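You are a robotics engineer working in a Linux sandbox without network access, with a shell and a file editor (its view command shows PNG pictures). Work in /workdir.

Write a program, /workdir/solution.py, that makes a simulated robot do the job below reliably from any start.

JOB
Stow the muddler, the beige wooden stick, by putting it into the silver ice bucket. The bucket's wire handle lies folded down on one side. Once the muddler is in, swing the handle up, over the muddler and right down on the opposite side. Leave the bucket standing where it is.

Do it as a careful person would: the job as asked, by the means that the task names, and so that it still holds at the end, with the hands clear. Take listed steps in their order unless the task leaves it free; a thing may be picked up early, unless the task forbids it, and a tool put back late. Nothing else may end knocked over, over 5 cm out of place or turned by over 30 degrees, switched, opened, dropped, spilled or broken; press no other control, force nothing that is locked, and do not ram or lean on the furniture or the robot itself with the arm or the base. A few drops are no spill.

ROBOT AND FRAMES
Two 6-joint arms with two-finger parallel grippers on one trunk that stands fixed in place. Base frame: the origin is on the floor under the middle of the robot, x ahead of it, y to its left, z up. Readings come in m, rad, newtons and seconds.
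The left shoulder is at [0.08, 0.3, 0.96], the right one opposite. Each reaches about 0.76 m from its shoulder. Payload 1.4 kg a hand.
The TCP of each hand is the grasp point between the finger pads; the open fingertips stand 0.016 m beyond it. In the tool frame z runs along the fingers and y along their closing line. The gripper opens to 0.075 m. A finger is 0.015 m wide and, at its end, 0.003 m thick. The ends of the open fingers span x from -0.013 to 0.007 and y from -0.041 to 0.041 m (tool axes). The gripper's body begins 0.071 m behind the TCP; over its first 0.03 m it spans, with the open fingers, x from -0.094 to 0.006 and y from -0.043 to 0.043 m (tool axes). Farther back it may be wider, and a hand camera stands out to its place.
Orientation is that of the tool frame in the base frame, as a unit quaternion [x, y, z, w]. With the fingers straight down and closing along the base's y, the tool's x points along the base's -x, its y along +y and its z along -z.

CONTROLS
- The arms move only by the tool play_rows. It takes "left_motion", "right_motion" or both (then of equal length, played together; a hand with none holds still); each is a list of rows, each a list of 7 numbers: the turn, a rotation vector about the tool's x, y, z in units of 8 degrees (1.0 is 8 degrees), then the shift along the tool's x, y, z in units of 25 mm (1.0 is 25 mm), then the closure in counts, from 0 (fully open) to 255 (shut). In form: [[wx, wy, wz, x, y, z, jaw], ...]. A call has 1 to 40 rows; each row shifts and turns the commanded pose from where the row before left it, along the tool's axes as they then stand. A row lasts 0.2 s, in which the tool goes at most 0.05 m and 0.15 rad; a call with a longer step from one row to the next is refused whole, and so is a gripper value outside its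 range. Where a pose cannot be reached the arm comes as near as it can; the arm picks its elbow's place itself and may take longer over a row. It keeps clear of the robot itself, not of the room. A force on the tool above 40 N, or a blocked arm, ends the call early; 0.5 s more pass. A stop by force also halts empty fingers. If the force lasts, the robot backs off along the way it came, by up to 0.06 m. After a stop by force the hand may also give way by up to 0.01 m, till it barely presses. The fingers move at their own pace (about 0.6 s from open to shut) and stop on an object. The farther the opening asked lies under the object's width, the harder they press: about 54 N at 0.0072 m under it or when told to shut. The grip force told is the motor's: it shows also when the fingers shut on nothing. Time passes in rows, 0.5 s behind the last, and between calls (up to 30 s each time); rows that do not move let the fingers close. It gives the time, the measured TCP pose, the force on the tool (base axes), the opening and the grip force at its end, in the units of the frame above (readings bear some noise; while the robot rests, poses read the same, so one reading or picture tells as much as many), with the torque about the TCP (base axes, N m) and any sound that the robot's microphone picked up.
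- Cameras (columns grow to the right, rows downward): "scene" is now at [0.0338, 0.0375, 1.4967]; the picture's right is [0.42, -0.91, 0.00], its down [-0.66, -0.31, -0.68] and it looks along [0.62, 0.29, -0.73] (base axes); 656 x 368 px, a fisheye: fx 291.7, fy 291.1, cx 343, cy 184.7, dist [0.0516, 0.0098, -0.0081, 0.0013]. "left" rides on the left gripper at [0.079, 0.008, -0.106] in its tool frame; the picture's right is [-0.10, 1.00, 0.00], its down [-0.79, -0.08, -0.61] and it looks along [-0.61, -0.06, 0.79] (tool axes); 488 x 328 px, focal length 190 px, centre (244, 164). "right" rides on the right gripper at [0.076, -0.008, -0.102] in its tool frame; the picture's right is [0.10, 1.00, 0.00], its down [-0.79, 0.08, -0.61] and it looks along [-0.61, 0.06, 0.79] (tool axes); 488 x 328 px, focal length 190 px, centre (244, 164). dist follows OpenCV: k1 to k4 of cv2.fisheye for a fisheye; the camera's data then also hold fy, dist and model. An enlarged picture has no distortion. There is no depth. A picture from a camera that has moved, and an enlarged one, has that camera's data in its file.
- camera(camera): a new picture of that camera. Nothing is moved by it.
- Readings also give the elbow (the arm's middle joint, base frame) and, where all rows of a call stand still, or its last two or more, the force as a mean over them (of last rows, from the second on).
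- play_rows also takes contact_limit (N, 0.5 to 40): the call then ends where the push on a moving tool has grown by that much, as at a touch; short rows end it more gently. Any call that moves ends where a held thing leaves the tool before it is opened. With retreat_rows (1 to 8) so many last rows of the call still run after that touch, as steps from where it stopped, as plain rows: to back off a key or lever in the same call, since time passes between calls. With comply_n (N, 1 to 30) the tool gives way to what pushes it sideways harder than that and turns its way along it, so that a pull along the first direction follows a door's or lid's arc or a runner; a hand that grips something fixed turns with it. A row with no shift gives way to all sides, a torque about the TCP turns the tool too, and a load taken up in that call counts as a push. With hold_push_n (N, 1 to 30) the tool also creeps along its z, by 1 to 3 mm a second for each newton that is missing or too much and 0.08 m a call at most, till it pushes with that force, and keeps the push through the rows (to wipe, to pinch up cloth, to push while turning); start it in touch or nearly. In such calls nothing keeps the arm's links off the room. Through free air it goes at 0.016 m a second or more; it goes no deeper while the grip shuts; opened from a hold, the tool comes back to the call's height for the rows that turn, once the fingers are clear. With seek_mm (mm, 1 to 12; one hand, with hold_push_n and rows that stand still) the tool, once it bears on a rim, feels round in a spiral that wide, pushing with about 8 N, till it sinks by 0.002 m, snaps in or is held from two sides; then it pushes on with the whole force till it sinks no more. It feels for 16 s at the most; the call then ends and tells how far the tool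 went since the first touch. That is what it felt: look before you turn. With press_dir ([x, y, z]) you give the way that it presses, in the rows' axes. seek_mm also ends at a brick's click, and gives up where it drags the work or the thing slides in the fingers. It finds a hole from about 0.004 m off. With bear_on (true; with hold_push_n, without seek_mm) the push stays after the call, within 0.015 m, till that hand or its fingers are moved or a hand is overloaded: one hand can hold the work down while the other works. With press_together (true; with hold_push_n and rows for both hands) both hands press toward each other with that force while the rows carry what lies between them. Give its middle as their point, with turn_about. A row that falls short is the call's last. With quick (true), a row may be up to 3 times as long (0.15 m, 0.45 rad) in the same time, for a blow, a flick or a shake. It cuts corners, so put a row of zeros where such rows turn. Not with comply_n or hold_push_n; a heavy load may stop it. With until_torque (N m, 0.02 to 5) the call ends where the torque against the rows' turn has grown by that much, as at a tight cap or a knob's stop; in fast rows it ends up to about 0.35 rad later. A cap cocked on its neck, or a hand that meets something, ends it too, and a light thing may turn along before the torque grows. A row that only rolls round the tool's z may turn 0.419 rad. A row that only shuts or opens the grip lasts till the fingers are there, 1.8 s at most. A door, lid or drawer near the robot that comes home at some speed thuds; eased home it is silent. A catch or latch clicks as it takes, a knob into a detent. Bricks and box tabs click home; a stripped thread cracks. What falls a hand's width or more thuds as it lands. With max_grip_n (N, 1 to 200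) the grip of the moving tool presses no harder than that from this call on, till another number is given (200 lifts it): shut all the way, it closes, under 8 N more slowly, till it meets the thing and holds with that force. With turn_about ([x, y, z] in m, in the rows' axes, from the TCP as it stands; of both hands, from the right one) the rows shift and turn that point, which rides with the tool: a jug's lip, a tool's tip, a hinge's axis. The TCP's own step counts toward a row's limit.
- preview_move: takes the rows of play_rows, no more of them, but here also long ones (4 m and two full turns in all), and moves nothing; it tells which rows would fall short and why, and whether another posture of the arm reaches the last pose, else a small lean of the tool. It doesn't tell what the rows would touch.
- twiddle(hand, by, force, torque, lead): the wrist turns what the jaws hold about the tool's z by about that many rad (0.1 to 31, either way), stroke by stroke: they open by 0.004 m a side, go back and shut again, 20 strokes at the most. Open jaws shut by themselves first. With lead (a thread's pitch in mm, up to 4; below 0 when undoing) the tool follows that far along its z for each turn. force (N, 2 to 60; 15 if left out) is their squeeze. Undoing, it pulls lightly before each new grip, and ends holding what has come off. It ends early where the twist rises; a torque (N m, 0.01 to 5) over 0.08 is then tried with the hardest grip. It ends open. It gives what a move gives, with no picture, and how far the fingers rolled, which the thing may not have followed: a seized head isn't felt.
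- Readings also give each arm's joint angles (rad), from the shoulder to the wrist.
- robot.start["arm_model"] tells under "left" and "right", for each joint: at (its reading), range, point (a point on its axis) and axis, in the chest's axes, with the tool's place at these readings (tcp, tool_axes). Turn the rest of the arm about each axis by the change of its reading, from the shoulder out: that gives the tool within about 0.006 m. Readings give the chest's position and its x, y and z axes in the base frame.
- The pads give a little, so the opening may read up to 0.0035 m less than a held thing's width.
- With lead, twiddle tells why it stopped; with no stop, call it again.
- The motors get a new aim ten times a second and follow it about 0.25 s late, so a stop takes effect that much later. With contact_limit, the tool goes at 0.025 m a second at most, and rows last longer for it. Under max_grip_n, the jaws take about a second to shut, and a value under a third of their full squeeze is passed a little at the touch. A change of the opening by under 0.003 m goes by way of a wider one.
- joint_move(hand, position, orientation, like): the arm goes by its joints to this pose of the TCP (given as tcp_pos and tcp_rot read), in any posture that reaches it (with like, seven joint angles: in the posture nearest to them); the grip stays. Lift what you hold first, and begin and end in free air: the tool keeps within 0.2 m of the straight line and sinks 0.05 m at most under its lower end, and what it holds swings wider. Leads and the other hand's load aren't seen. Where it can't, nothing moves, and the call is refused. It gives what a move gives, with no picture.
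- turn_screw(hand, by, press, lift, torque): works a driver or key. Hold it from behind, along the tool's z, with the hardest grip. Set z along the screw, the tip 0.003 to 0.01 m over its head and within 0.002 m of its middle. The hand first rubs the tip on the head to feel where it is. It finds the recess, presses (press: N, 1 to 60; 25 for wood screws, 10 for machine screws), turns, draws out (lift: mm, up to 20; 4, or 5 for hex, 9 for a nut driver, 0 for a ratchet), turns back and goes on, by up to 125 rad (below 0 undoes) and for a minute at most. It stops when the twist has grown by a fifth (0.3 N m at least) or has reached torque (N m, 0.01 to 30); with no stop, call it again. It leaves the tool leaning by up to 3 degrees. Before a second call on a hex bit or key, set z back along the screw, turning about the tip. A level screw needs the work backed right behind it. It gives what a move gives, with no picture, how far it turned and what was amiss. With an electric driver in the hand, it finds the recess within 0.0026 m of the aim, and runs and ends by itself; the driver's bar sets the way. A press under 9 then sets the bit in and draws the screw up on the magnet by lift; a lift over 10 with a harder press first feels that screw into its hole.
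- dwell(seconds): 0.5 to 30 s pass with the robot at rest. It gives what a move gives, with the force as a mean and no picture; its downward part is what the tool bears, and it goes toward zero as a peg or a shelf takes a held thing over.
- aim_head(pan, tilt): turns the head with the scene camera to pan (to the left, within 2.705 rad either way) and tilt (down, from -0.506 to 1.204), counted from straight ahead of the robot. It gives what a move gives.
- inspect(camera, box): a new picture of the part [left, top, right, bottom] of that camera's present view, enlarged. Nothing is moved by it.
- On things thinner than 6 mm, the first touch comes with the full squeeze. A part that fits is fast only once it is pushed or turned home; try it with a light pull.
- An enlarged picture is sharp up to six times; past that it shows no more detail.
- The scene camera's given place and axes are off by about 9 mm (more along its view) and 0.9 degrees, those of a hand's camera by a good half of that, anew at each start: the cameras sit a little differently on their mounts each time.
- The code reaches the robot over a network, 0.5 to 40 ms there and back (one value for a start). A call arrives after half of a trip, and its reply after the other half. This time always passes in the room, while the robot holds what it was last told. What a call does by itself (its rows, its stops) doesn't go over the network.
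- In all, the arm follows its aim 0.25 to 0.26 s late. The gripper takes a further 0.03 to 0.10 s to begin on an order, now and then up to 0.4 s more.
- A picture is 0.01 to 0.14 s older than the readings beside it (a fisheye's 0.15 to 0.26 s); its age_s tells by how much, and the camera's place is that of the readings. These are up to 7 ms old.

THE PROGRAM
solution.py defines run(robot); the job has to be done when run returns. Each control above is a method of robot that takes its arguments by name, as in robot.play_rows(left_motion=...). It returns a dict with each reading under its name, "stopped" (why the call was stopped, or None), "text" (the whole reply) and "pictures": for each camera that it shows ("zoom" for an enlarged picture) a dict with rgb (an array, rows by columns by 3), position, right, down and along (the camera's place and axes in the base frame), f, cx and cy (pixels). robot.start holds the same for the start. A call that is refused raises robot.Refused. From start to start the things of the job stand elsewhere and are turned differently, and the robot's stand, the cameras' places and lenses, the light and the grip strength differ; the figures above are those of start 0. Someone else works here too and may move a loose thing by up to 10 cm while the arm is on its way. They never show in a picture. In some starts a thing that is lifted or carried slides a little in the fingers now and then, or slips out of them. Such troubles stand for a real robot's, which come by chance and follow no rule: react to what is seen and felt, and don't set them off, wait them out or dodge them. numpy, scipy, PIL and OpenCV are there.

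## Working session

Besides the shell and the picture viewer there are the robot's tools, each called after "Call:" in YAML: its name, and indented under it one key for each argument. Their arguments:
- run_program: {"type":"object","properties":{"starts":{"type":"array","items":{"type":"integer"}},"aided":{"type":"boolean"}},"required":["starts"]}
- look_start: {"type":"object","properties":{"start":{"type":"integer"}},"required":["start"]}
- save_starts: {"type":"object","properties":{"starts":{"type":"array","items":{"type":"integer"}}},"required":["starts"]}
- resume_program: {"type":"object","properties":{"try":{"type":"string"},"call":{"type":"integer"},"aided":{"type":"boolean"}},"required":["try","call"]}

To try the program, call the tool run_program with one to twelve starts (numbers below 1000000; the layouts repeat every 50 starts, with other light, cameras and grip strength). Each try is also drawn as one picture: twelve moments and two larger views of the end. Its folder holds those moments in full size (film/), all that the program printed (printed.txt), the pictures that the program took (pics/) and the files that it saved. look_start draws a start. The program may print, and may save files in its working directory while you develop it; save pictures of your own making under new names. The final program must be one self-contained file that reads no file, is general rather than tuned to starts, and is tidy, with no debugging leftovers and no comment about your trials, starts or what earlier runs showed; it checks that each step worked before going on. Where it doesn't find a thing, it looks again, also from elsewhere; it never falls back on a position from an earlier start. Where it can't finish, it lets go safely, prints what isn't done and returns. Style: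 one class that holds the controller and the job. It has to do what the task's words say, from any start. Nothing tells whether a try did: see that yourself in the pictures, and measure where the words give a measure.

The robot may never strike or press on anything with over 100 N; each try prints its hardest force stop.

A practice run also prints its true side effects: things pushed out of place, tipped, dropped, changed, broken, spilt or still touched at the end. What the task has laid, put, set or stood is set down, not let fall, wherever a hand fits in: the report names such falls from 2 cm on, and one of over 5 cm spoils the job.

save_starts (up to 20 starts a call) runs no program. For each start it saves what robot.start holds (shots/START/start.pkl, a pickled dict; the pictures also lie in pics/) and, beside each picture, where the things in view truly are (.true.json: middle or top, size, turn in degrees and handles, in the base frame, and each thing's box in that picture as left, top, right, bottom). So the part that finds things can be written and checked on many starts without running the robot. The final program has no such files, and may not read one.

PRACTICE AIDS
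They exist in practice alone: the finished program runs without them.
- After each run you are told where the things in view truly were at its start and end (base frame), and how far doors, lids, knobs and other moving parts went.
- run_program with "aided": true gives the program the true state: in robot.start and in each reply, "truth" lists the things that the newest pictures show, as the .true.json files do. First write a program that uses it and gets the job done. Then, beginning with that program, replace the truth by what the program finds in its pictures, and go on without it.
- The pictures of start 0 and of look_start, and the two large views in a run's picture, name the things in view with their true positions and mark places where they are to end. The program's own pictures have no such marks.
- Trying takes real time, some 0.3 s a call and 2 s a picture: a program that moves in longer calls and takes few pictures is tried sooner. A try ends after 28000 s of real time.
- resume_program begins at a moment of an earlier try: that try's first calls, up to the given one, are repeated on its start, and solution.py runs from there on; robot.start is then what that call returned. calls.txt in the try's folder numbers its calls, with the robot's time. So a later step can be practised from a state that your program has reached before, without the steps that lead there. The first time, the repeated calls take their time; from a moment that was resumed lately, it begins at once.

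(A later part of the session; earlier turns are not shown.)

```bash
cd /workdir; cat src/b_ctl.py
```

```text
class MuddlerJob:
    """Controls the two arms and does the job."""

    def __init__(self, robot):
        self.robot, self.reading = robot, robot.start
        # For each arm: the pose last sent, the joints meant by it, and what was added for friction and sag.
        self.sent, self.aim, self.lead, self.trim = {}, {}, {}, {}
        self.rebase()
        self.gap = {hand: OPEN for hand in SIDE}
        self.held = {}                                  # hand: the muddler in its tool axes
        self.lens_shift = {hand: np.zeros(3) for hand in SIDE}
        self.white = {}
        # What is learnt from looks at the bucket: each arm's joint reading errors, and the bucket's place.
        self.state = np.zeros(14)
        self.spread = np.diag(np.r_[BIAS_SPREAD, BIAS_SPREAD, 0, 0]**2)
        self.bias = {"left": self.state[:6], "right": self.state[6:12]}
        self.looked_from = {}
        self.edge = None                                # how far ahead the counter begins
        self.side = None                                # azimuth at which the handle lies folded
        self.goal_side = None
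        self.setbacks = 0
        self.random = np.random.default_rng(0)

    # ---------------------------------------------------------------------------------- state

    @property
    def bucket(self):
        """The middle of the handle's hinge."""
        return np.r_[self.state[12:], HINGE]

    def read_pose(self, hand):
        turn = Rotation.from_quat(self.reading[hand + "_tcp_rot"])
        return np.array(self.reading[hand + "_tcp_pos"]), turn.as_matrix()

    def joints(self, hand):
        return inverse(hand, *self.read_pose(hand)) + self.bias[hand]

    def pose(self, hand):
        return forward(hand, self.joints(hand))[:2]

    def aimed(self, hand):
        return forward(hand, self.aim[hand] + self.bias[hand])[:2]

    def holding(self, hand):
        return 0.011 < self.reading[hand + "_finger_gap"] < 0.034

    def held_stick(self, hand):
        (position, axes), (middle, axis) = self.pose(hand), self.held[hand]
        return position + axes @ middle, axes @ axis

    def note_hold(self, hand, stick):
        position, axes = self.pose(hand)
        self.held[hand] = (stick[0] - position) @ axes, stick[1] @ axes

    # ---------------------------------------------------------------------- reach and clearance

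    def margin(self, hand, joints):
        """How far the joints are from the ends of their ranges."""
        joints = joints - self.bias[hand]
        return np.minimum(joints - LOW, HIGH - joints).min(-1)

    def off_things(self, points, folded=True):
        """Distance from the bucket's wall and folded handle, the row of glassware and the trunk."""
        radius, height = norm((points - self.bucket)[..., :2]), points[..., 2] - HINGE
        up = np.clip(height, BASE, RIM_TOP - 0.003)
        glassware = (self.edge or np.inf) + GLASSWARE_BEHIND_EDGE
        distances = [np.hypot(radius - BASE_RADIUS - WALL_SLOPE * (up - BASE), height - up) - 0.004,
                     np.maximum(glassware - points[..., 0], points[..., 2] - GLASSWARE_TOP), points[..., 0] - 0.16]
        if folded:
            distances.append(np.hypot(radius - WIRE_RADIUS + 0.004, height + 0.002) - 0.006)
        return np.min(distances, 0)

    def body(self, hand, joints, gap, hold=None):
        """Points of the hand, what it holds and the forearm, and the thickness around each."""
        position, axes, (elbow, pitch, yaw) = forward(hand, joints)
        local = hand_points(gap)
        thickness = np.clip((TIP - local[:, 2]) * 0.1, 0, 0.008)
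        if hold is not None:
            local, thickness = np.vstack([local, stick_points(hold)]), np.r_[thickness, [0.014] * 11]
        arm = np.stack([yaw] + [pitch + (elbow - pitch) * share for share in (0, 0.2, 0.4)], -2)
        return np.concatenate([carried(position, axes, local), arm], -2), np.r_[thickness, [0.045] * 4]

    def room(self, hand, joints):
        """Clearance of a travelling arm from everything, the counter and the other arm included."""
        points, thickness = self.body(hand, joints, self.reading[hand + "_finger_gap"], self.held.get(hand))
        other = OTHER[hand]
        others, bulk = self.body(other, self.joints(other), self.reading[other + "_finger_gap"], self.held.get(other))
        distance = np.minimum(self.off_things(points), points[..., 2] - COUNTER - 0.015)
        for group in (bulk < 0.02, bulk >= 0.02):
            distance = np.minimum(distance, nearest(points, others[group]) - bulk[group].max())
        return (distance - thickness).min(-1)

    # --------------------------------------------------------------------------------- motion

    def rebase(self):
        """Takes the measured poses for the commanded ones, as the robot does after a stop."""
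        for hand in SIDE:
            self.sent[hand] = self.read_pose(hand)
            self.aim[hand] = inverse(hand, *self.sent[hand])
            self.lead[hand], self.trim[hand] = np.zeros((2, 6))

    def play(self, hand, rows, **options):
        """Plays rows; raises if they are cut short or the muddler is lost."""
        try:
            self.reading = self.robot.play_rows(**{hand + "_motion": rows}, **options)
            trouble = self.reading["stopped"] or "out of reach" in self.reading["text"] and "out of reach"
        except self.robot.Refused as refusal:
            trouble = f"refused ({refusal})"
        if trouble:
            self.rebase()
        for holder in list(self.held):
            if not self.holding(holder):
                del self.held[holder]
                trouble = "the muddler slipped out of the fingers"
        if trouble:
            raise RuntimeError(f"a move of the {hand} arm failed: {trouble}")

    def grip(self, hand, gap, force=200):
        self.gap[hand] = gap
        self.play(hand, [[0.0] * 6 + [255 * (1 - gap / OPEN)]] * (6 if gap == 0 else 2), max_grip_n=force)

    def follow(self, hand, path, speed=1.0, gaps=None):
        """Goes smoothly through a list of joints, leading each joint by what its friction holds back."""
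        path = np.vstack([self.aim[hand], np.clip(path - self.bias[hand], LOW, HIGH)])
        gaps = np.full(len(path), self.gap[hand]) if gaps is None else np.r_[self.gap[hand], gaps]
        position, axes, _ = forward(hand, path)
        turn = Rotation.from_matrix(np.swapaxes(axes[:-1], 1, 2) @ axes[1:]).magnitude()
        swing = np.abs(np.diff(path, axis=0)).max(1)
        times = np.max([norm(np.diff(position, axis=0)) / 0.15, turn / 0.45, swing / 0.45], 0)
        times = np.r_[0, np.cumsum(times + 1e-6)] / speed
        share = np.linspace(0, 1, int(1.5 * times[-1] / 0.2) + 4)[1:]
        moments = share**2 * (3 - 2 * share) * times[-1]
        steps = np.stack([np.interp(moments, times, column) for column in (*path.T, gaps)], 1)
        rows, anchor = [], path[0].copy()
        for *joints, gap in steps:
            moved = np.abs(joints - anchor) > 0.0015
            self.lead[hand] = np.where(moved, np.sign(joints - anchor) * LAG, self.lead[hand])
            anchor = np.where(moved, joints, anchor)
            if abs(gap - self.gap[hand]) >= 0.004:
                self.gap[hand] = float(gap)
            (old, old_axes), new = self.sent[hand], forward(hand, joints + self.lead[hand] + self.trim[hand])[:2]
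            turn = Rotation.from_matrix(old_axes.T @ new[1]).as_rotvec() / np.radians(8)
            rows.append([*turn.tolist(), *((new[0] - old) @ old_axes / 0.025).tolist(),
                         255 * (1 - self.gap[hand] / OPEN)])
            self.sent[hand] = new
        self.aim[hand] = path[-1]
        for first in range(0, len(rows), 40):
            self.play(hand, rows[first:first + 40])
        if self.aimed(hand)[0][2] > COUNTER + 0.025:
            error = np.clip(path[-1] - inverse(hand, *self.read_pose(hand)), -0.015, 0.015)
            self.trim[hand] += 0.5 * error * (np.abs(path[-1] - path[0]) > 0.02)

    def slide(self, hand, position, axes=None, speed=0.4, gap=None):
        """Moves the tool in a straight line, changing the opening on the way if one is given."""
        start, start_axes = self.aimed(hand)
        share = np.linspace(0, 1, 13)[1:, None]
        turn = np.zeros(3) if axes is None else Rotation.from_matrix(start_axes.T @ axes).as_rotvec()
        axes = start_axes @ Rotation.from_rotvec(share * turn).as_matrix()
        path = inverse(hand, start + share * (position - start), axes)
        if self.margin(hand, path).min() < -0.2:
            raise RuntimeError(f"the {hand} arm cannot reach")
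        gaps = None if gap is None else self.gap[hand] + share[:, 0] * (gap - self.gap[hand])
        self.follow(hand, path, speed, gaps)

    def back_off(self, hand, distance, speed=0.4):
        """Draws the hand back along its fingers, as far as the arm allows."""
        position, axes = self.pose(hand)
        path = inverse(hand, position - np.linspace(0, distance, 13)[:, None] * axes[:, 2], axes)
        self.follow(hand, path[self.margin(hand, path) > -0.1], speed)

    def travel(self, hand, goal, speed=1.0):
        """Goes to the goal joints on a curve that keeps clear of things, a load over the counter."""
        start, share = self.aim[hand] + self.bias[hand], np.linspace(0, 1, 25)[:, None]
        straight, bend, scatter = start + share * (goal - start), np.zeros((2, 6)), 0.5
        bulges = np.hstack([share * (1 - share)**2, share**2 * (1 - share)]) * 6.75
        needed = min(0.008, self.room(hand, np.array([start, goal])).min() - 0.003)
        for turn in range(14):
            trials = bend + self.random.normal(0, scatter, (40, 2, 6)) * np.linspace(0, 1, 40)[:, None, None]
            paths = straight + bulges @ (trials if turn else trials[:1])
            room, margin = self.room(hand, paths), self.margin(hand, paths)
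            cost = norm(np.diff(paths, axis=1)).sum(1) + (np.maximum(0.03 - room, 0)**2).sum(1) * 1000
            cost += np.maximum(0.05 - margin, 0).sum(1) * 10
            if hand in self.held:
                position, axes, _ = forward(hand, paths)
                cost += np.maximum(self.edge + 0.07 - (position + axes @ self.held[hand][0])[..., 0], 0).sum(1) * 2
            best = cost.argmin()
            bend, scatter = trials[best], max(scatter * 0.8, 0.12)
            clear = room[best].min() >= needed and margin[best, 1:-1].min() > -0.02
            if clear and (turn >= 6 or turn == 0 and room[0].min() > 0.03 and hand not in self.held):
                return self.follow(hand, paths[best, 1:], speed)
        raise RuntimeError(f"no free way for the {hand} arm")

    def park(self, hand, further=0.0):
        """Goes where the arm hides nothing of the work and its fingertips show against the counter."""
        axes = pointing(np.array(0.0), np.radians(70), np.array(0.0))
        self.travel(hand, inverse(hand, np.array([0.44, (0.43 + further) * SIDE[hand], 1.0]), axes))

    # --------------------------------------------------------------------------------- seeing

    def look(self, camera, box=None):
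        """A picture, or an enlarged part; a hand's comes with its true place and a mask of the gripper."""
        if box is None:
            picture = dict(self.robot.camera(camera=camera)["pictures"][camera])
        else:
            picture = dict(self.robot.inspect(camera=camera, box=[int(edge) for edge in box])["pictures"]["zoom"])
        if camera not in self.white:
            self.white[camera] = white_point(picture)
        picture["white"] = self.white[camera]
        if camera in SIDE:
            (read, read_axes), (position, axes) = self.read_pose(camera), self.pose(camera)
            picture["position"] = position + axes @ ((picture["position"] - read) @ read_axes + self.lens_shift[camera])
            for name in ("right", "down", "along"):
                picture[name] = axes @ (picture[name] @ read_axes)
            mask, pad = np.zeros(picture["rgb"].shape[:2], np.uint8), [0, self.reading[camera + "_finger_gap"] / 2, 0]
            palm = np.array([[0.007, y, z] for y in (0, 0.05) for z in (-0.056, -0.085)] + [[-0.094, 0, -0.06]])
            for part in (FINGER_END + pad, FINGER_ROOT + pad, palm):
                for side in (-1, 1):
                    outline = project(picture, carried(position, axes, part * [1, side, 1]))
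                    cv2.fillConvexPoly(mask, cv2.convexHull(np.round(outline).astype(np.int32)), 1)
            picture["gripper"] = ndimage.binary_dilation(mask, iterations=3)
        return picture

    def look_closer(self, overview, point, radius):
        """An enlarged scene picture around a point."""
        pixel, size = project(overview, point), overview["rgb"].shape[1::-1]
        half = radius * overview["f"] / norm(point - overview["position"])
        return self.look("scene", [*np.maximum(pixel - half, 0), *np.minimum(pixel + half, size)])

    def overviews(self):
        """Scene pictures, each with the head turned another way."""
        for pan, tilt in ((0.0, 0.85), (-0.4, 0.8), (0.4, 0.8), (0.0, 1.1)):
            self.reading = self.robot.aim_head(pan=pan, tilt=tilt)
            yield self.look("scene")

    def calibrate_lens(self, hand):
        """Finds where the hand camera sits by looking at its own fingertips."""
        for further in (0.0, -0.06, 0.05):
            self.park(hand, further)
            self.look(hand)
            picture = self.look(hand, [164, 100, 324, 208])
            del picture["gripper"]
            shift = fingertip_shift(picture, *self.pose(hand), self.reading[hand + "_finger_gap"])
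            if shift is not None:
                self.lens_shift[hand] = shift
                return

    def find_bucket(self):
        """Finds the bucket and the counter's edge with the head camera; gives the evidence of folded wire."""
        x, y = combinations(np.arange(0.4, 0.82, 0.006), np.arange(-0.3, 0.42, 0.006))
        for overview in self.overviews():
            centre = likeliest_bucket(overview, np.stack([x, y, np.full(len(x), HINGE)], 1))
            picture = self.look_closer(overview, centre - 0.05 * UP, 0.165)
            change, _, share = fit_bucket(picture, centre, np.diag([0.015**2] * 6), centre)
            if share < 0.5:
                continue
            centre = centre + change[:3]
            if norm(centre[:2] - self.state[12:]) > 0.045:
                self.state[12:] = centre[:2]
                self.spread[12:] = self.spread[:, 12:] = 0
                self.spread[12:, 12:] = 0.012**2 * np.eye(2)
            self.edge = self.edge or counter_edge(overview, centre)
            return wire_evidence(picture, centre, change[3:])
        raise RuntimeError("the ice bucket is not to be seen")

    def sight_bucket(self, hand):
        """Looks at the bucket with a hand camera and corrects its place and that arm's joint errors.

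        Gives the evidence of folded wire, or None if the bucket isn't recognised.
        """
        picture, joints, own = self.look(hand), self.joints(hand), slice(0, 6) if hand == "left" else slice(6, 12)
        travelled = np.abs(joints - self.looked_from.get(hand, joints))
        self.spread[own, own] += np.diag(0.001**2 + 0.005**2 * travelled)
        position, axes, _ = forward(hand, joints)
        moved, moved_axes, _ = forward(hand, joints + 1e-5 * np.eye(6))
        turns = Rotation.from_matrix(moved_axes @ axes.T).as_rotvec()
        effect = np.zeros((6, 14))
        effect[:, own] = -np.hstack([moved - position + np.cross(turns, self.bucket - position), turns]).T / 1e-5
        effect[:2, 12:] = np.eye(2)
        for width, needed in ((0, 0.6), (0.03, 0.7), (0.12, 0.85)):
            offsets = combinations(*(np.arange(-extent, extent + 1e-6, 0.005) for extent in (width, width, min(width, 0.02))))
            start = likeliest_bucket(picture, self.bucket + np.stack(offsets, 1))
            prior = self.spread.copy()
            if norm((start - self.bucket)[:2]) > 0.01 + 3 * np.sqrt(np.trace(effect[:2] @ prior @ effect[:2].T)):
                prior[12:, 12:] += 0.05**2 * np.eye(2)
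                needed = 0.85
            spread = effect @ prior @ effect.T + np.diag([0.001**2] * 3 + [0.007**2] * 3)
            change, left, share = fit_bucket(picture, self.bucket, spread, start, self.side)
            if share > needed:
                evidence = wire_evidence(picture, self.bucket + change[:3], change[3:])
                gain = prior @ effect.T @ np.linalg.inv(spread)
                self.state += gain @ change
                self.spread = prior - gain @ (spread - left) @ gain.T
                self.looked_from[hand] = joints
                return evidence
        return None

    def check_bucket(self, hand):
        """Makes sure, close to the bucket, that it stands where it is expected."""
        expected = self.bucket
        if self.sight_bucket(hand) is None or norm(self.bucket - expected) > 0.02:
            raise RuntimeError("the bucket is not where it was")

    def viewpoints(self, hand):
        """Postures in which the hand camera looks down at the bucket's opening."""
        *turns, distance = combinations(degrees(-90, 90, 10), degrees(10, 80, 10), degrees(-180, 170, 10), [0.2, 0.25, 0.3])
        axes = pointing(*turns)
        sight = axes @ [-0.26, 0, 0.97]
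        joints = inverse(hand, self.bucket - axes @ LENS - sight * distance[:, None], axes)
        joints = joints[(self.margin(hand, joints) > 0.12) & (sight[:, 2] < -0.45)]
        return joints[self.room(hand, joints) > 0.03]

    def survey(self, hand, looks):
        """Looks at the bucket in postures that differ as much as they can; gives the evidence of wire."""
        done, evidence = [self.joints(hand)], []
        for _ in range(looks + 2):
            joints = self.viewpoints(hand)
            apart = nearest(joints, np.array(done))
            done.append(joints[apart.argmin() if len(done) == 1 else apart.argmax()])
            self.travel(hand, done[-1])
            evidence += [seen for seen in [self.sight_bucket(hand)] if seen is not None]
            if len(evidence) == looks:
                return sum(evidence)
        raise RuntimeError(f"the {hand} hand's camera does not find the bucket")

    def find_muddler(self):
        """The muddler on the counter, by the head camera; None if it isn't there."""
        for overview in self.overviews():
            for middle, axis in lying_sticks(overview)[:2]:
                if norm((middle - self.bucket)[:2]) < 0.06:
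                    continue
                picture = self.look_closer(overview, middle, 0.16)
                fits = [fit_stick(picture, (middle, way * axis), (0.012, 0.2, 0.03), 0.03) for way in (1, -1)]
                (middle, axis), share = max(fits, key=lambda fit: fit[1])
                if share > 0.5:
                    return np.r_[middle[:2], COUNTER + 0.013], unit(axis * [1, 1, 0])
        return None

    def sight_stick(self, hand, stick, spread, reach):
        """The muddler as a hand camera sees it, if it is near the guess; else None."""
        stick, share = fit_stick(self.look(hand), stick, spread, reach)
        return stick if share > 0.5 else None

    def check_hold(self, hand):
        """Sees how the muddler now lies in the fingers."""
        stick = self.sight_stick(hand, self.held_stick(hand), (0.006, 0.12, 0.12), 0.035)
        if stick is not None:
            self.note_hold(hand, stick)
```

```bash
cd /workdir; cat src/c_job.py
```

```text
    # ------------------------------------------------------------------------ taking the muddler

    def plan_pick(self, hand, stick):
        """The most upright grasp of the lying muddler that leaves one end free for the other hand."""
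        slants = np.r_[degrees(35, 105, 5), degrees(-105, -35, 5)]
        choices = combinations([1, -1], np.arange(-0.08, 0.001, 0.02), slants, degrees(-50, 50, 5))
        _, station, slant, tilt = choices
        position, axes, rising = pick_pose(stick, *choices)
        joints = np.stack([inverse(hand, position + rising * height, axes) for height in (0, 0.05)], 1)
        margin = self.margin(hand, joints).min(1)
        able = np.flatnonzero(margin > 0.06)
        points, thickness = self.body(hand, joints[able], PICK_GAP)
        room = (self.off_things(points) - thickness).min((1, 2))
        height = (points[:, 0, thickness > 0.006, 2] - thickness[thickness > 0.006]).min(1) - COUNTER
        cost = (tilt / 0.35)**2 + ((station + 0.02) / 0.05)**2 + (np.abs(slant) - 1.3)**2
        cost = cost[able] + 0.1 / margin[able] + np.exp((0.015 - room) / 0.006) + np.exp((0.012 - height) / 0.005)
        cost += self.random.uniform(0, 2 * self.setbacks, len(cost))
        cost[(room < 0.005) | (height < 0.006)] = np.inf
        if not np.isfinite(cost).any():
            return np.inf, None
        return cost.min(), [choice[able[cost.argmin()]] for choice in choices]

    def sight_lying(self, hand, stick):
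        """The lying muddler as a hand camera sees it, if it is near the guess; else None."""
        picture = self.look(hand)
        fits = [fit_stick(picture, (stick[0], way * stick[1]), (0.015, 0.1, 0.015), 0.04) for way in (1, -1)]
        (middle, axis), share = max(fits, key=lambda fit: fit[1])
        return (middle, unit(axis * [1, 1, 0])) if share > 0.6 and abs(middle[2] - COUNTER - 0.013) < 0.02 else None

    def come_astride(self, hand, stick, plan):
        """Lowers the open hand over the muddler, looking at it on the way in case it is moved.

        Gives the muddler as last seen, and whether the hand got down around it.
        """
        self.grip(hand, PICK_GAP)
        for height in (0.05, 0.028, 0.0):
            position, axes, rising = pick_pose(stick, *plan)
            if self.margin(hand, inverse(hand, position, axes)) < -0.05:
                return stick, False
            if height == 0.05:
                self.travel(hand, inverse(hand, position + rising * height, axes))
            elif height:
                self.slide(hand, position + rising * height, axes, 0.3)
            else:
                self.slide(hand, position - UP * (0.003 + 0.016 * abs(axes[2, 1])), axes, 0.2)
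            expected, stick = stick, self.sight_lying(hand, stick)
            if stick is None or norm(stick_points(stick) - stick_points(expected)).max() > 0.008 + 0.3 * height:
                return stick, False
        return stick, True

    def close_on(self, hand, stick):
        """Shuts slowly and in one go, as the muddler rolls; a tilted hand sinks with its lower fingertip."""
        position, axes = self.pose(hand)
        closing = axes[:, 1]
        sinking = UP * abs(closing[2]) * (PICK_GAP / 2 - PROFILE[:, 1].min())
        amiss = (stick[0] - position + sinking) @ closing
        centring = closing * [1, 1, 0] * amiss / (1 - closing[2]**2)
        self.slide(hand, self.aimed(hand)[0] + centring - 0.4 * sinking, speed=0.1)
        self.grip(hand, 0, 5)
        self.grip(hand, 0)

    def pick(self, hand, stick):
        """Lifts the muddler from the counter."""
        for _ in range(3):
            plan = self.plan_pick(hand, stick)[1]
            if plan is None:
                raise RuntimeError("the muddler lies out of reach")
            stick, astride = self.come_astride(hand, stick, plan)
            if astride:
                self.close_on(hand, stick)
                if self.holding(hand):
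                    self.note_hold(hand, stick)
                    self.slide(hand, self.pose(hand)[0] + 0.05 * UP - 0.02 * self.pose(hand)[1][:, 2], speed=0.3)
                    self.check_hold(hand)
                    return
                self.grip(hand, PICK_GAP)
            if self.pose(hand)[0][2] < COUNTER + 0.045:
                self.back_off(hand, 0.05)
            if stick is None:
                break
        raise RuntimeError("the muddler could not be picked up")

    def plan_handover(self, giver, slant):
        """Joints for the giver, and the end and spin at which the other hand takes the muddler."""
        taker, (middle, axis) = OTHER[giver], self.held[giver]
        joints = self.random.uniform([-1, -0.6, 0.6, -1.35, -1.35, -1.9], [1, 1.4, 2.6, 1.35, 1.35, 1.9], (400000, 6))
        position, axes, _ = forward(giver, joints)
        centres = position + axes @ middle
        near = np.all((centres > [self.edge + 0.01, -0.3, 0.9]) & (centres < [self.edge + 0.22, 0.3, 1.16]), 1)
        joints, position, axes, centres = (np.repeat(part[near], 6, 0) for part in (joints, position, axes, centres))
        end, spin = self.random.choice([1, -1], len(joints)), self.random.uniform(-np.pi, np.pi, len(joints))
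        taking, taking_axes = end_pose((centres, axes @ axis), end, slant, spin)
        giving = np.stack([joints, inverse(giver, position - 0.045 * axes[..., 2], axes)], 1)
        taking = np.stack([inverse(taker, taking - back * taking_axes[..., 2], taking_axes) for back in (0, 0.05)], 1)
        margin = np.minimum(self.margin(giver, giving).min(1), self.margin(taker, taking).min(1))
        able = np.flatnonzero(margin > 0.12)[:3000]
        first, thickness = self.body(giver, giving[able, 0], PICK_GAP)
        second = self.body(taker, taking[able, 0], PICK_GAP)[0]
        apart = (nearest(first, second) - thickness).min(1) - 0.008
        room = np.inf
        for hand, poses, hold in ((giver, giving, self.held[giver]), (taker, taking, None)):
            points, thickness = self.body(hand, poses[able], PICK_GAP, hold)
            room = np.minimum(room, (np.minimum(self.off_things(points), points[..., 2] - COUNTER) - thickness).min((1, 2)))
        cost = 0.3 / margin[able] + np.exp((0.025 - apart) / 0.008) + np.exp((0.025 - room) / 0.008)
        cost += (centres[able, 2] - COUNTER) / 0.1 + np.maximum(self.edge + 0.09 - centres[able, 0], 0) / 0.04
        if len(able) == 0 or cost.min() > 20:
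            raise RuntimeError("no way to pass the muddler from hand to hand")
        best = able[cost.argmin()]
        return joints[best], end[best], spin[best]

    def hand_over(self, giver, slant):
        """Passes the muddler to the other hand, which takes it by one end."""
        taker = OTHER[giver]
        goal, end, spin = self.plan_handover(giver, slant)
        self.travel(giver, goal, 0.7)
        self.check_hold(giver)
        stick = self.held_stick(giver)
        self.grip(taker, PICK_GAP)
        for back in (0.05, 0.02, 0.0):
            position, axes = end_pose(stick, end, slant, spin)
            if back == 0.05:
                self.travel(taker, inverse(taker, position - back * axes[:, 2], axes))
            else:
                self.slide(taker, position - back * axes[:, 2], axes, 0.3)
            stick = self.sight_stick(taker, stick, (0.005, 0.04, 0.04), 0.03) or stick
        self.grip(taker, 0)
        if not self.holding(taker):
            raise RuntimeError(f"the {taker} hand missed the muddler")
        self.note_hold(taker, stick)
        del self.held[giver]
        self.grip(giver, PICK_GAP)
        self.back_off(giver, 0.045)
        self.park(giver)
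        self.check_hold(taker)

    # ----------------------------------------------------------------------------- putting it in

    def let_go(self, hand):
        """Opens the fingers a little at first, so that the muddler settles between them."""
        del self.held[hand]
        self.grip(hand, self.reading[hand + "_finger_gap"] + 0.006)
        self.grip(hand, PICK_GAP)

    def plan_entry(self, hand, hold):
        """The cost of the best way to lean the muddler in, with its azimuth, spin and first lean."""
        choices = [choice[:, None] for choice in combinations(self.side + degrees(0, 300, 60), degrees(0, 355, 5),
                                                              degrees(35, 55, 10), degrees(22, 36, 2))]
        position, axes = entry_pose(hold, np.linspace(0, 1, 9), *choices)
        joints = inverse(hand, self.bucket + position, axes)
        leaving = inverse(hand, self.bucket + position[:, -1] - 0.04 * axes[:, -1, :, 2], axes[:, -1])
        joints = np.concatenate([joints, leaving[:, None]], 1)
        margin = self.margin(hand, joints).min(1)
        able = np.flatnonzero(margin > 0.04)
        points, thickness = self.body(hand, joints[able, -4:], PICK_GAP)
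        room = (self.off_things(points) - thickness).min((1, 2), initial=1)
        cost = 0.15 / margin[able] + np.exp((0.015 - room) / 0.006) + choices[2][able, 0] - 10 * (choices[3][able, 0] - 0.25)
        if len(able) == 0:
            return np.inf, None
        return cost.min(), [choice[able[cost.argmin()], 0] for choice in choices]

    def best_slant(self, hand):
        """How the muddler should point from the fingers, so that it can be put in."""
        def cost(slant):
            axis = np.array([np.sin(slant), 0, np.cos(slant)])
            return self.plan_entry(hand, (axis * (LENGTH / 2 - END_HOLD), axis))[0]
        slants = degrees(10, 40, 5)
        costs = np.array([cost(slant) for slant in slants])
        return slants[1 + np.argmin(costs[:-2] + costs[1:-1] + costs[2:])]

    def put_in(self, hand):
        """Leans the held muddler into the bucket, sets its foot down and lets go."""
        def path(*shares):
            position, axes = entry_pose(self.held[hand], np.linspace(*shares, 8), *plan)
            return inverse(hand, self.bucket + position, axes)

        for _ in range(4):
            cost, plan = self.plan_entry(hand, self.held[hand])
            if cost > 20:
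                raise RuntimeError("no way to lean the muddler into the bucket")
            self.travel(hand, path(0, 0)[0], 0.7)
            bucket, axis = self.bucket, self.held[hand][1]
            self.check_hold(hand)
            if self.sight_bucket(hand) is None:
                self.survey(hand, 1)
            elif norm(self.bucket - bucket) < 0.015 and norm(self.held[hand][1] - axis) < 0.1:
                break
        else:
            raise RuntimeError("the bucket or the muddler will not keep its place")
        self.follow(hand, path(0, 0.35), 0.4)
        self.check_hold(hand)
        self.sight_bucket(hand)
        self.follow(hand, path(0.35, 0.75), 0.3)
        self.sight_bucket(hand)
        self.follow(hand, path(0.75, 1), 0.15)
        self.let_go(hand)
        self.back_off(hand, 0.04)

    def look_inside(self, hand):
        """Looks down into the bucket, from up to three places, and tells whether the muddler is there."""
        self.grip(hand, OPEN)
        joints = self.viewpoints(hand)
        position, axes, _ = forward(hand, joints)
        steepness = unit(position + axes @ LENS - self.bucket)[:, 2]
        cost = norm(joints - self.joints(hand)) - 20 * np.minimum(steepness, 0.96)
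        for _ in range(3):
            goal = joints[cost.argmin()]
            cost += 3 * (norm(joints - goal) < 0.8)
            self.travel(hand, goal)
            self.sight_bucket(hand)
            picture = self.look(hand)
            opening = np.zeros(picture["gripper"].shape, np.uint8)
            rim = project(picture, self.bucket + RIM_TOP * UP + 0.082 * level(degrees(0, 350, 10)))
            cv2.fillConvexPoly(opening, cv2.convexHull(np.round(rim).astype(np.int32)), 1)
            if np.sum((wood_patches(picture)[0] > 0) & (opening > 0) & ~picture["gripper"]) > 150:
                return True
        return False

    # -------------------------------------------------------------------------------- the handle

    def swing_course(self, hand, along, flip):
        """The cheapest run of rolls and skews through the swing, for one hand and hold; None if there is none."""
        roll, skew = combinations(degrees(-140, 60, 10), degrees(-60, 60, 12))
        near = (np.abs(roll[:, None] - roll) < 0.36) & (np.abs(skew[:, None] - skew) < 0.22)
        costs, courses, before, best = None, None, None, (np.inf, None)
        for tilt in SWING:
            position, axes = handle_pose(self.side, along, flip, tilt, roll, skew)
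            joints = inverse(hand, self.bucket + position, axes)
            margin = self.margin(hand, joints)
            if tilt in SWING[[0, -1]]:
                margin = np.minimum(margin, self.margin(hand, inverse(hand, self.bucket + position - 0.03 * axes[..., 2], axes)))
            able = margin > 0.08
            if tilt > 0.7:
                able &= (roll > -0.2) & (roll < 0.9) & (np.abs(skew) < 0.85)
            if costs is not None:
                able &= near[:, before[0]].any(1)
            able = np.flatnonzero(able)
            points, thickness = self.body(hand, joints[able], max(handle_gap(tilt), 0.012))
            room = self.off_things(points, folded=False) - thickness
            wire = self.bucket + wire_points(self.side, min(tilt, FOLDED), degrees(-90, 90, 6))[0]
            room = np.minimum(room, np.where(thickness > 0.004, nearest(points, wire) - thickness - 0.004, 1)).min(1)
            cost = np.where(room > 0, 0.03 / margin[able] + 0.3 * np.exp(-np.maximum(room, 0) / 0.004), np.inf)
            if tilt > 1.2:
                cost += 0.5 * ((skew[able] / 0.5)**2 + ((roll[able] - 0.35) / 0.7)**2)
            course = able[:, None]
            if costs is not None and len(able):
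                steps = nearest(joints[able][:, None], before[1][:, None, None]).T[0]**2
                totals = np.where(near[np.ix_(able, before[0])] & (steps < 0.35), costs + 2 * steps, np.inf)
                cost, course = cost + totals.min(1), np.hstack([courses[totals.argmin(1)], course])
            open_ = np.isfinite(cost)
            if not open_.any():
                break
            costs, courses, before = cost[open_], course[open_], (able[open_], joints[able[open_]])
            if tilt < -0.5:
                total = costs.min() + 14 * (tilt - SWING[-1]) + 6 * (1 / np.cos(along) - 1)
                course = courses[costs.argmin()]
                best = min(best, (total, (hand, along, flip, SWING[:len(course)], roll[course], skew[course])),
                           key=lambda entry: entry[0])
        return best

    def swing(self):
        """Raises the handle on a fingertip, then carries it over and down in a light pinch."""
        plans = [self.swing_course(hand, along, flip) for hand in SIDE for along in degrees(-45, 45, 15) for flip in (1, -1)]
        plan = min(plans, key=lambda entry: entry[0])[1]
        if plan is None:
            raise RuntimeError("the handle is out of reach")
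        hand, along, flip, tilts, rolls, skews = plan

        def poses(first, last):
            tilt = np.linspace(first, last, 30)
            roll, skew = (np.interp(-tilt, -tilts, ndimage.gaussian_filter1d(turns, 0.6)) for turns in (rolls, skews))
            position, axes = handle_pose(self.side, along, flip, tilt, roll, skew)
            return self.bucket + position, axes

        self.park(OTHER[hand])
        self.grip(hand, float(handle_gap(tilts[0])))
        for back, up in ((0.04, 0.05), (0.03, 0.0), (0.012, 0.0)):
            position, axes = (part[0] for part in poses(tilts[0], tilts[0]))
            position = position - back * unit(axes[:, 2] * [1, 1, 0]) + up * UP
            if up:
                self.travel(hand, inverse(hand, position, axes))
            else:
                self.slide(hand, position, axes, 0.3)
            self.check_bucket(hand)
        self.slide(hand, *(part[0] for part in poses(tilts[0], tilts[0])), 0.2)
        self.follow(hand, inverse(hand, *poses(tilts[0], PINCH_AT + 0.01)), 0.2,
                    handle_gap(np.linspace(tilts[0], PINCH_AT + 0.01, 30)))
        self.grip(hand, 0, 2)
        self.follow(hand, inverse(hand, *poses(PINCH_AT, tilts[-1])), 0.4)
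        self.grip(hand, 0.012)
        self.back_off(hand, 0.03, 0.2)

    # ----------------------------------------------------------------------------------- the job

    def draw_back(self):
        """Opens the hands that hold nothing, backs them off whatever is near, and parks them."""
        for hand in SIDE:
            if hand not in self.held:
                if self.gap[hand] == 0:
                    self.grip(hand, self.reading[hand + "_finger_gap"] + 0.012)
                if self.room(hand, self.joints(hand)) < 0.005:
                    self.back_off(hand, 0.04)
                self.park(hand)

    def get_bearings(self):
        """Finds the bucket and the side on which its handle lies, with all three cameras."""
        evidence = self.find_bucket()
        self.side = handle_side(evidence)[0]
        for hand in SIDE:
            evidence += self.survey(hand, 3)
            self.park(hand)
        self.side = handle_side(evidence)[0]

    def prepare(self):
        for hand in SIDE:
            self.calibrate_lens(hand)
        self.get_bearings()

    def stow(self):
        """Takes the muddler, from wherever it now is, and puts it in the bucket."""
        if not self.held:
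            stick = self.find_muddler()
            if stick is None:
                if self.look_inside("left"):
                    return
                raise RuntimeError("the muddler is not to be seen")
            self.pick(min(SIDE, key=lambda hand: self.plan_pick(hand, stick)[0] + 6 * (hand == "left")), stick)
        for _ in range(3):
            (hand,) = self.held
            if self.plan_entry(hand, self.held[hand])[0] < 8:
                break
            self.hand_over(hand, self.best_slant(OTHER[hand]))
        (hand,) = self.held
        self.put_in(hand)
        if not self.look_inside(hand):
            raise RuntimeError("the muddler is not seen in the bucket")

    def handle_at(self, side, tolerance):
        """Whether the head camera shows the handle folded down on that side."""
        self.draw_back()
        seen, agreement = handle_side(self.find_bucket())
        return agreement > 0.6 and np.cos(seen - side) > np.cos(tolerance)

    def fold_over(self):
        """Swings the handle over, unless a second look shows that it lies there already."""
        if self.goal_side is not None or not self.handle_at(self.side, 0.2):
            self.get_bearings()
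        if self.goal_side is None:
            self.goal_side = self.side + np.pi
        if np.cos(self.side - self.goal_side) < 0.8:
            self.swing()
            if not self.handle_at(self.goal_side, 0.5):
                raise RuntimeError("the handle does not lie on the other side")

    def attempt(self, step, tries):
        """Does a step, starting it afresh after each setback."""
        self.setbacks = 0
        while True:
            try:
                if self.setbacks:
                    self.draw_back()
                return step()
            except (RuntimeError, self.robot.Refused):
                self.setbacks += 1
                if self.setbacks == tries:
                    raise

    def run(self):
        self.attempt(self.prepare, 3)
        self.attempt(self.stow, 10)
        self.attempt(self.fold_over, 5)


def run(robot):
    MuddlerJob(robot).run()
```

```bash
cd /workdir; cat src/d_dbg.py src/x_pick.py brief.py off.py; ls runs | tail -20
```

```text
# ---- debugging wrapper
import time, traceback, pickle, functools
np.set_printoptions(precision=4, suppress=True, linewidth=220)
_log = open("log.txt", "w")
_depth = [0]
def L(*a):
    print("  " * _depth[0], *a, file=_log, flush=True)
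def fmt(v):
    if isinstance(v, (tuple, list)): return "(" + ", ".join(fmt(x) for x in v) + ")"
    if isinstance(v, dict): return "{..}"
    if isinstance(v, (float, np.floating)): return "%.4f" % v
    if isinstance(v, np.ndarray) and v.size > 20: return "arr%s" % (v.shape,)
    return str(v)
class Spy:
    def __init__(s, robot):
        s.r, s.start, s.Refused, s.n, s.truth, s.pics = robot, robot.start, robot.Refused, 0, {}, 0
        s.note(robot.start)
    def note(s, r):
        for t in r.get("truth", []) or []: s.truth[t["name"]] = t
    def __getattr__(s, name):
        def call(**k):
            r = getattr(s.r, name)(**k); s.n += 1; s.note(r)
            if r.get("stopped") or "out of reach" in r["text"] or "sound" in r["text"].lower(): L("!!", s.n, name, r.get("stopped"), [l for l in r["text"].split("\n") if "reach" in l or "sound" in l.lower()])
            return r
        return call
def true_stick(job):
    t = job.robot.truth.get("muddler")
    return t and (t["centre"], t["yaw"], t["tilt"])
def wrap(name, extra=None, head=False):
    f = getattr(MuddlerJob, name)
    def g(self, *a, **k):
        if head: L(">", name, fmt(a), "call", self.robot.n, "t", self.reading["t"]); _depth[0] += 1
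        t0 = time.process_time()
        try: r = f(self, *a, **k)
        except Exception as e:
            if name in ("stow", "fold_over", "prepare", "draw_back"): L("EXC", name, repr(e), traceback.extract_tb(e.__traceback__)[-1].lineno)
            raise
        finally:
            if head: _depth[0] -= 1
        L("<" if head else "-", name, "#%d" % self.robot.n, fmt(r) if r is not None or not head else "", extra(self, *a, **k) if extra else "", "%.1fs" % (time.process_time() - t0))
        return r
    setattr(MuddlerJob, name, g)
def binfo(s, *a):
    t, h = s.robot.truth.get("ice bucket"), s.robot.truth.get("ice bucket handle")
    return "B %s true %s side %s bias %s" % (s.bucket[:2], t and (t["centre"], (t["yaw"] + 90) % 360 - 180, t["tilt"], h and h["now"]), s.side is not None and round(np.degrees(s.side)), np.degrees(s.bias[a[0]]).round(1) if a else "")
_fs, _fb = fit_stick, fit_bucket
shares = []
records, JOB = [], []
def rec(kind, a, r):
    p = dict(a[0]); rgb = p.pop("rgb")
    if not (records and records[-1]["n"] == JOB[0].robot.n): png = cv2.imencode(".png", np.ascontiguousarray(rgb))[1]
    else: png = records[-1]["png"]
    if "gripper" in p: p["gripper"] = np.packbits(p["gripper"])
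    j = JOB[0]
    records.append(dict(kind=kind, n=j.robot.n, pic=p, png=png, args=a[1:], out=r, truth=dict(j.robot.truth), state=j.state.copy(), lens=dict(j.lens_shift), reading={k: v for k, v in j.reading.items() if k not in ("pictures", "truth", "arm_model")}))
def fit_stick(*a):
    r = _fs(*a); shares.append(round(r[1], 2)); rec("stick", a, r); return r
def fit_bucket(*a):
    r = _fb(*a); shares.append(round(float(r[2]), 2)); rec("bucket", a, r); return r
def sh():
    r = list(shares); shares.clear(); return r
for n in ("pick", "hand_over", "put_in", "swing", "stow", "fold_over", "prepare", "get_bearings", "draw_back", "survey", "look_inside"): wrap(n, head=True)
wrap("handle_at"); wrap("let_go", lambda s, h: (s.reading["stopped"], s.pose(h)[0]))
wrap("calibrate_lens", lambda s, h: s.lens_shift[h])
wrap("find_bucket", lambda s, *a: (binfo(s), sh())); wrap("sight_bucket", lambda s, h: (binfo(s, h), sh()))
for n in ("find_muddler", "sight_lying", "sight_stick"): wrap(n, lambda s, *a: ("true", true_stick(s), sh()))
wrap("check_hold", lambda s, h: fmt(s.held.get(h)))
for n in ("plan_pick", "plan_handover", "plan_entry", "best_slant"): wrap(n)
wrap("grip", lambda s, h, *a: (h, a, s.reading[h + "_finger_gap"], s.reading[h + "_gripper_force"], "F", s.reading[h + "_force"]))
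_sc = MuddlerJob.swing_course
def sc(s, *a):
    r = _sc(s, *a)
    if r[1] is not None and r[0] < sc.best: sc.best = r[0]; L("course %.1f" % r[0], r[1][0], np.degrees(r[1][1]).round(), r[1][2], np.degrees(r[1][3][-1]).round(), np.degrees(r[1][4]).round().astype(int), np.degrees(r[1][5]).round().astype(int))
    return r
sc.best = np.inf
MuddlerJob.swing_course = sc
_follow = MuddlerJob.follow
def follow(s, hand, path, *a, **k):
    before = inverse(hand, *s.read_pose(hand))
    trim = s.trim[hand].copy()
    _follow(s, hand, path, *a, **k)
    MOVES.append(dict(hand=hand, speed=a[0] if a else 1, before=before, aim=s.aim[hand].copy(), lead=s.lead[hand].copy(), trim=trim, read=inverse(hand, *s.read_pose(hand)), n=s.robot.n))
    want = forward(hand, s.aim[hand] + s.bias[hand])[0]
    if IN and s.robot.start.get("truth"):
        s.robot.camera(camera=hand); t, h = s.robot.truth["ice bucket"], s.robot.truth["ice bucket handle"]; L("  TRUE", t["centre"], t["yaw"], t["tilt"], h["now"])
    L(". follow", hand, "#%d" % s.robot.n, want.round(3), "err", ((s.pose(hand)[0] - want) * 1000).round(1), "F", s.reading[hand + "_force"], "gap", s.reading[hand + "_finger_gap"])
MuddlerJob.follow = follow
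IN, MOVES = [], []
_swing = MuddlerJob.swing
def swing(s, *a):
    IN.append(1); sc.best = np.inf
    try: return _swing(s, *a)
    finally: IN.clear()
MuddlerJob.swing = swing
def run(robot):
    job = MuddlerJob(Spy(robot))
    JOB.append(job)
    try: job.run()
    except Exception: L(traceback.format_exc()); print(traceback.format_exc().split(chr(10))[-2])
    pickle.dump(MOVES, open("moves.pkl", "wb"))
    pickle.dump(records, open("rec.pkl", "wb"))
    L("END t", job.reading["t"], "calls", job.robot.n)

_comb = combinations
def run(robot):
    global combinations
    job = MuddlerJob(Spy(robot)); JOB.append(job)
    _close = MuddlerJob.close_on
    def close(s, hand, stick):
        def rel(tag):
            p, ax = s.pose(hand); mid, a = stick; c = mid + a * ((p - mid) @ a)
            s.robot.camera(camera=hand); t = np.array(s.robot.truth["muddler"]["centre"]); T0.append(t)
            L("REL", tag, "moved", ((t - T0[0]) * 1000)[[0, 2]].round(), ((c - p) @ ax * 1000).round(1), "tip", ((carried(p, ax, hand_points(s.reading[hand + "_finger_gap"])[:4])[:, 2].min() - c[2]) * 1000).round(1), "err", ((p - s.aimed(hand)[0]) * 1000).round(1), "gap", s.reading[hand + "_finger_gap"])
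        T0 = []; sl, gr = s.slide, s.grip
        s.slide = lambda *a, **k: (sl(*a, **k), rel("step"))
        s.grip = lambda *a, **k: (gr(*a, **k), len(a) == 2 and rel("shut"))
        try: rel("land"); _close(s, hand, stick); s.back = s.aimed(hand)
        finally: del s.slide, s.grip
    MuddlerJob.close_on = close
    try:
        for hand in SIDE: job.calibrate_lens(hand)
        job.side = handle_side(job.find_bucket())[0]; job.survey("right", 3); job.park("right")
        for least in TILTS:
            stick = job.find_muddler()
            def comb(*r):
                if len(r) == 4 and len(r[3]) == 21: r = r[:3] + (r[3][np.abs(r[3]) > np.radians(least - 1)],)
                return _comb(*r)
            combinations = comb
            try:
                job.pick("right", stick); L("RESULT", least, "ok", job.held["right"])
                job.slide("right", job.back[0] + 0.006 * UP, job.back[1], 0.2); job.let_go("right"); job.back_off("right", 0.05)
            except RuntimeError as e: L("RESULT", least, e)
            job.draw_back()
    except Exception: L(traceback.format_exc()); print(traceback.format_exc().split(chr(10))[-2])
    pickle.dump(MOVES, open("moves.pkl", "wb")); pickle.dump(records, open("rec.pkl", "wb"))
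TILTS = (0, 40, 45, 50)
import sys,glob,re
for d in sorted(glob.glob('runs/%s_start*'%sys.argv[1]),key=lambda x:int(x.split('start')[1])):
    T=open(d+'/log.txt').read().split('\n'); print('==',d[5:],[l for l in T if 'END' in l])
    for l in T:
        if re.search('EXC|!!|Error|sight_\w+ #\d+ None',l): print('  ',l.strip()[:170])
    c=[l for l in T if 'course' in l]
    if c and len(sys.argv)>2:
        print('  ',c[-1].strip()[:40],re.findall(r'side (-?\d+)',[l for l in T if 'side' in l][-1]))
        tr=[re.sub(r', 0.91\d\]','',l.split('TRUE')[1]).replace('[','').replace('0.','').replace('.0','').replace(',','') for l in T if 'TRUE' in l]; print('  ','|'.join(t for i,t in enumerate(tr) if i==0 or i>2))
from job import *
import pickle,json,time,sys
np.set_printoptions(precision=3,suppress=True,linewidth=200)
def truth(s):
    T={}
    for c in ['left','right','scene']:
        for t in json.load(open(f'shots/{s}/pics/000_{c}.true.json'))['things']: T[t['name']]=t
    return T
class R: pass
EDGE_ERR=[0]
def mk(s):
    r=R(); r.start=pickle.load(open(f'shots/{s}/start.pkl','rb')); j=MuddlerJob(r); T=truth(s); b=T['ice bucket']; m=T['muddler']
    j.state[12:]=b['centre'][:2]; j.side=np.radians(b['yaw']-90); j.edge=T.get('jigger',{'centre':[0.78]})['centre'][0]-0.29+EDGE_ERR[0]
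    return j,(np.r_[m['centre'][:2],0.833],level(np.radians(m['yaw']+180.)))
if __name__=='__main__':
  for s in map(int,sys.argv[1:]):
    j,stick=mk(s); t=time.time()
    c,p=j.plan_pick('right',stick); pos,ax,_=pick_pose(stick,*p); j.held['right']=((stick[0]-pos)@ax*[1,0,1],stick[1]@ax)
    t1=time.time(); sl=j.best_slant('left'); a=np.array([np.sin(sl),0,np.cos(sl)]); ce,pe=j.plan_entry('left',(a*0.08,a)); t2=time.time()
    try: g,e,sp=j.plan_handover('right',sl); h=(forward('right',g)[0],e==p[0])
    except RuntimeError as x: h=x
    t3=time.time()
    plans=[j.swing_course(hand,al,fl) for hand in SIDE for al in degrees(-45,45,15) for fl in (1,-1)]; c2,pl=min(plans,key=lambda e:e[0])
    print(s,j.bucket[:2],'pick %.1f'%c,p[0],'%.2f'%p[1],np.degrees(p[2:]),'slant %.0f %.1f'%(np.degrees(sl),ce),np.degrees(pe)%360,h,'swing %.1f'%c2,pl and (pl[0],round(np.degrees(pl[1])),pl[2],round(np.degrees(pl[3][-1]))),np.diff([t,t1,t2,t3,time.time()]).round(1))
019_start6
019_start7
020_start10
020_start11
020_start12
020_start4
020_start8
020_start9
021_start12
021_start13
021_start14
021_start4
022_start13
022_start25
022_start31
023_start13
023_start25
024_start13
024_start14
024_start31
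```

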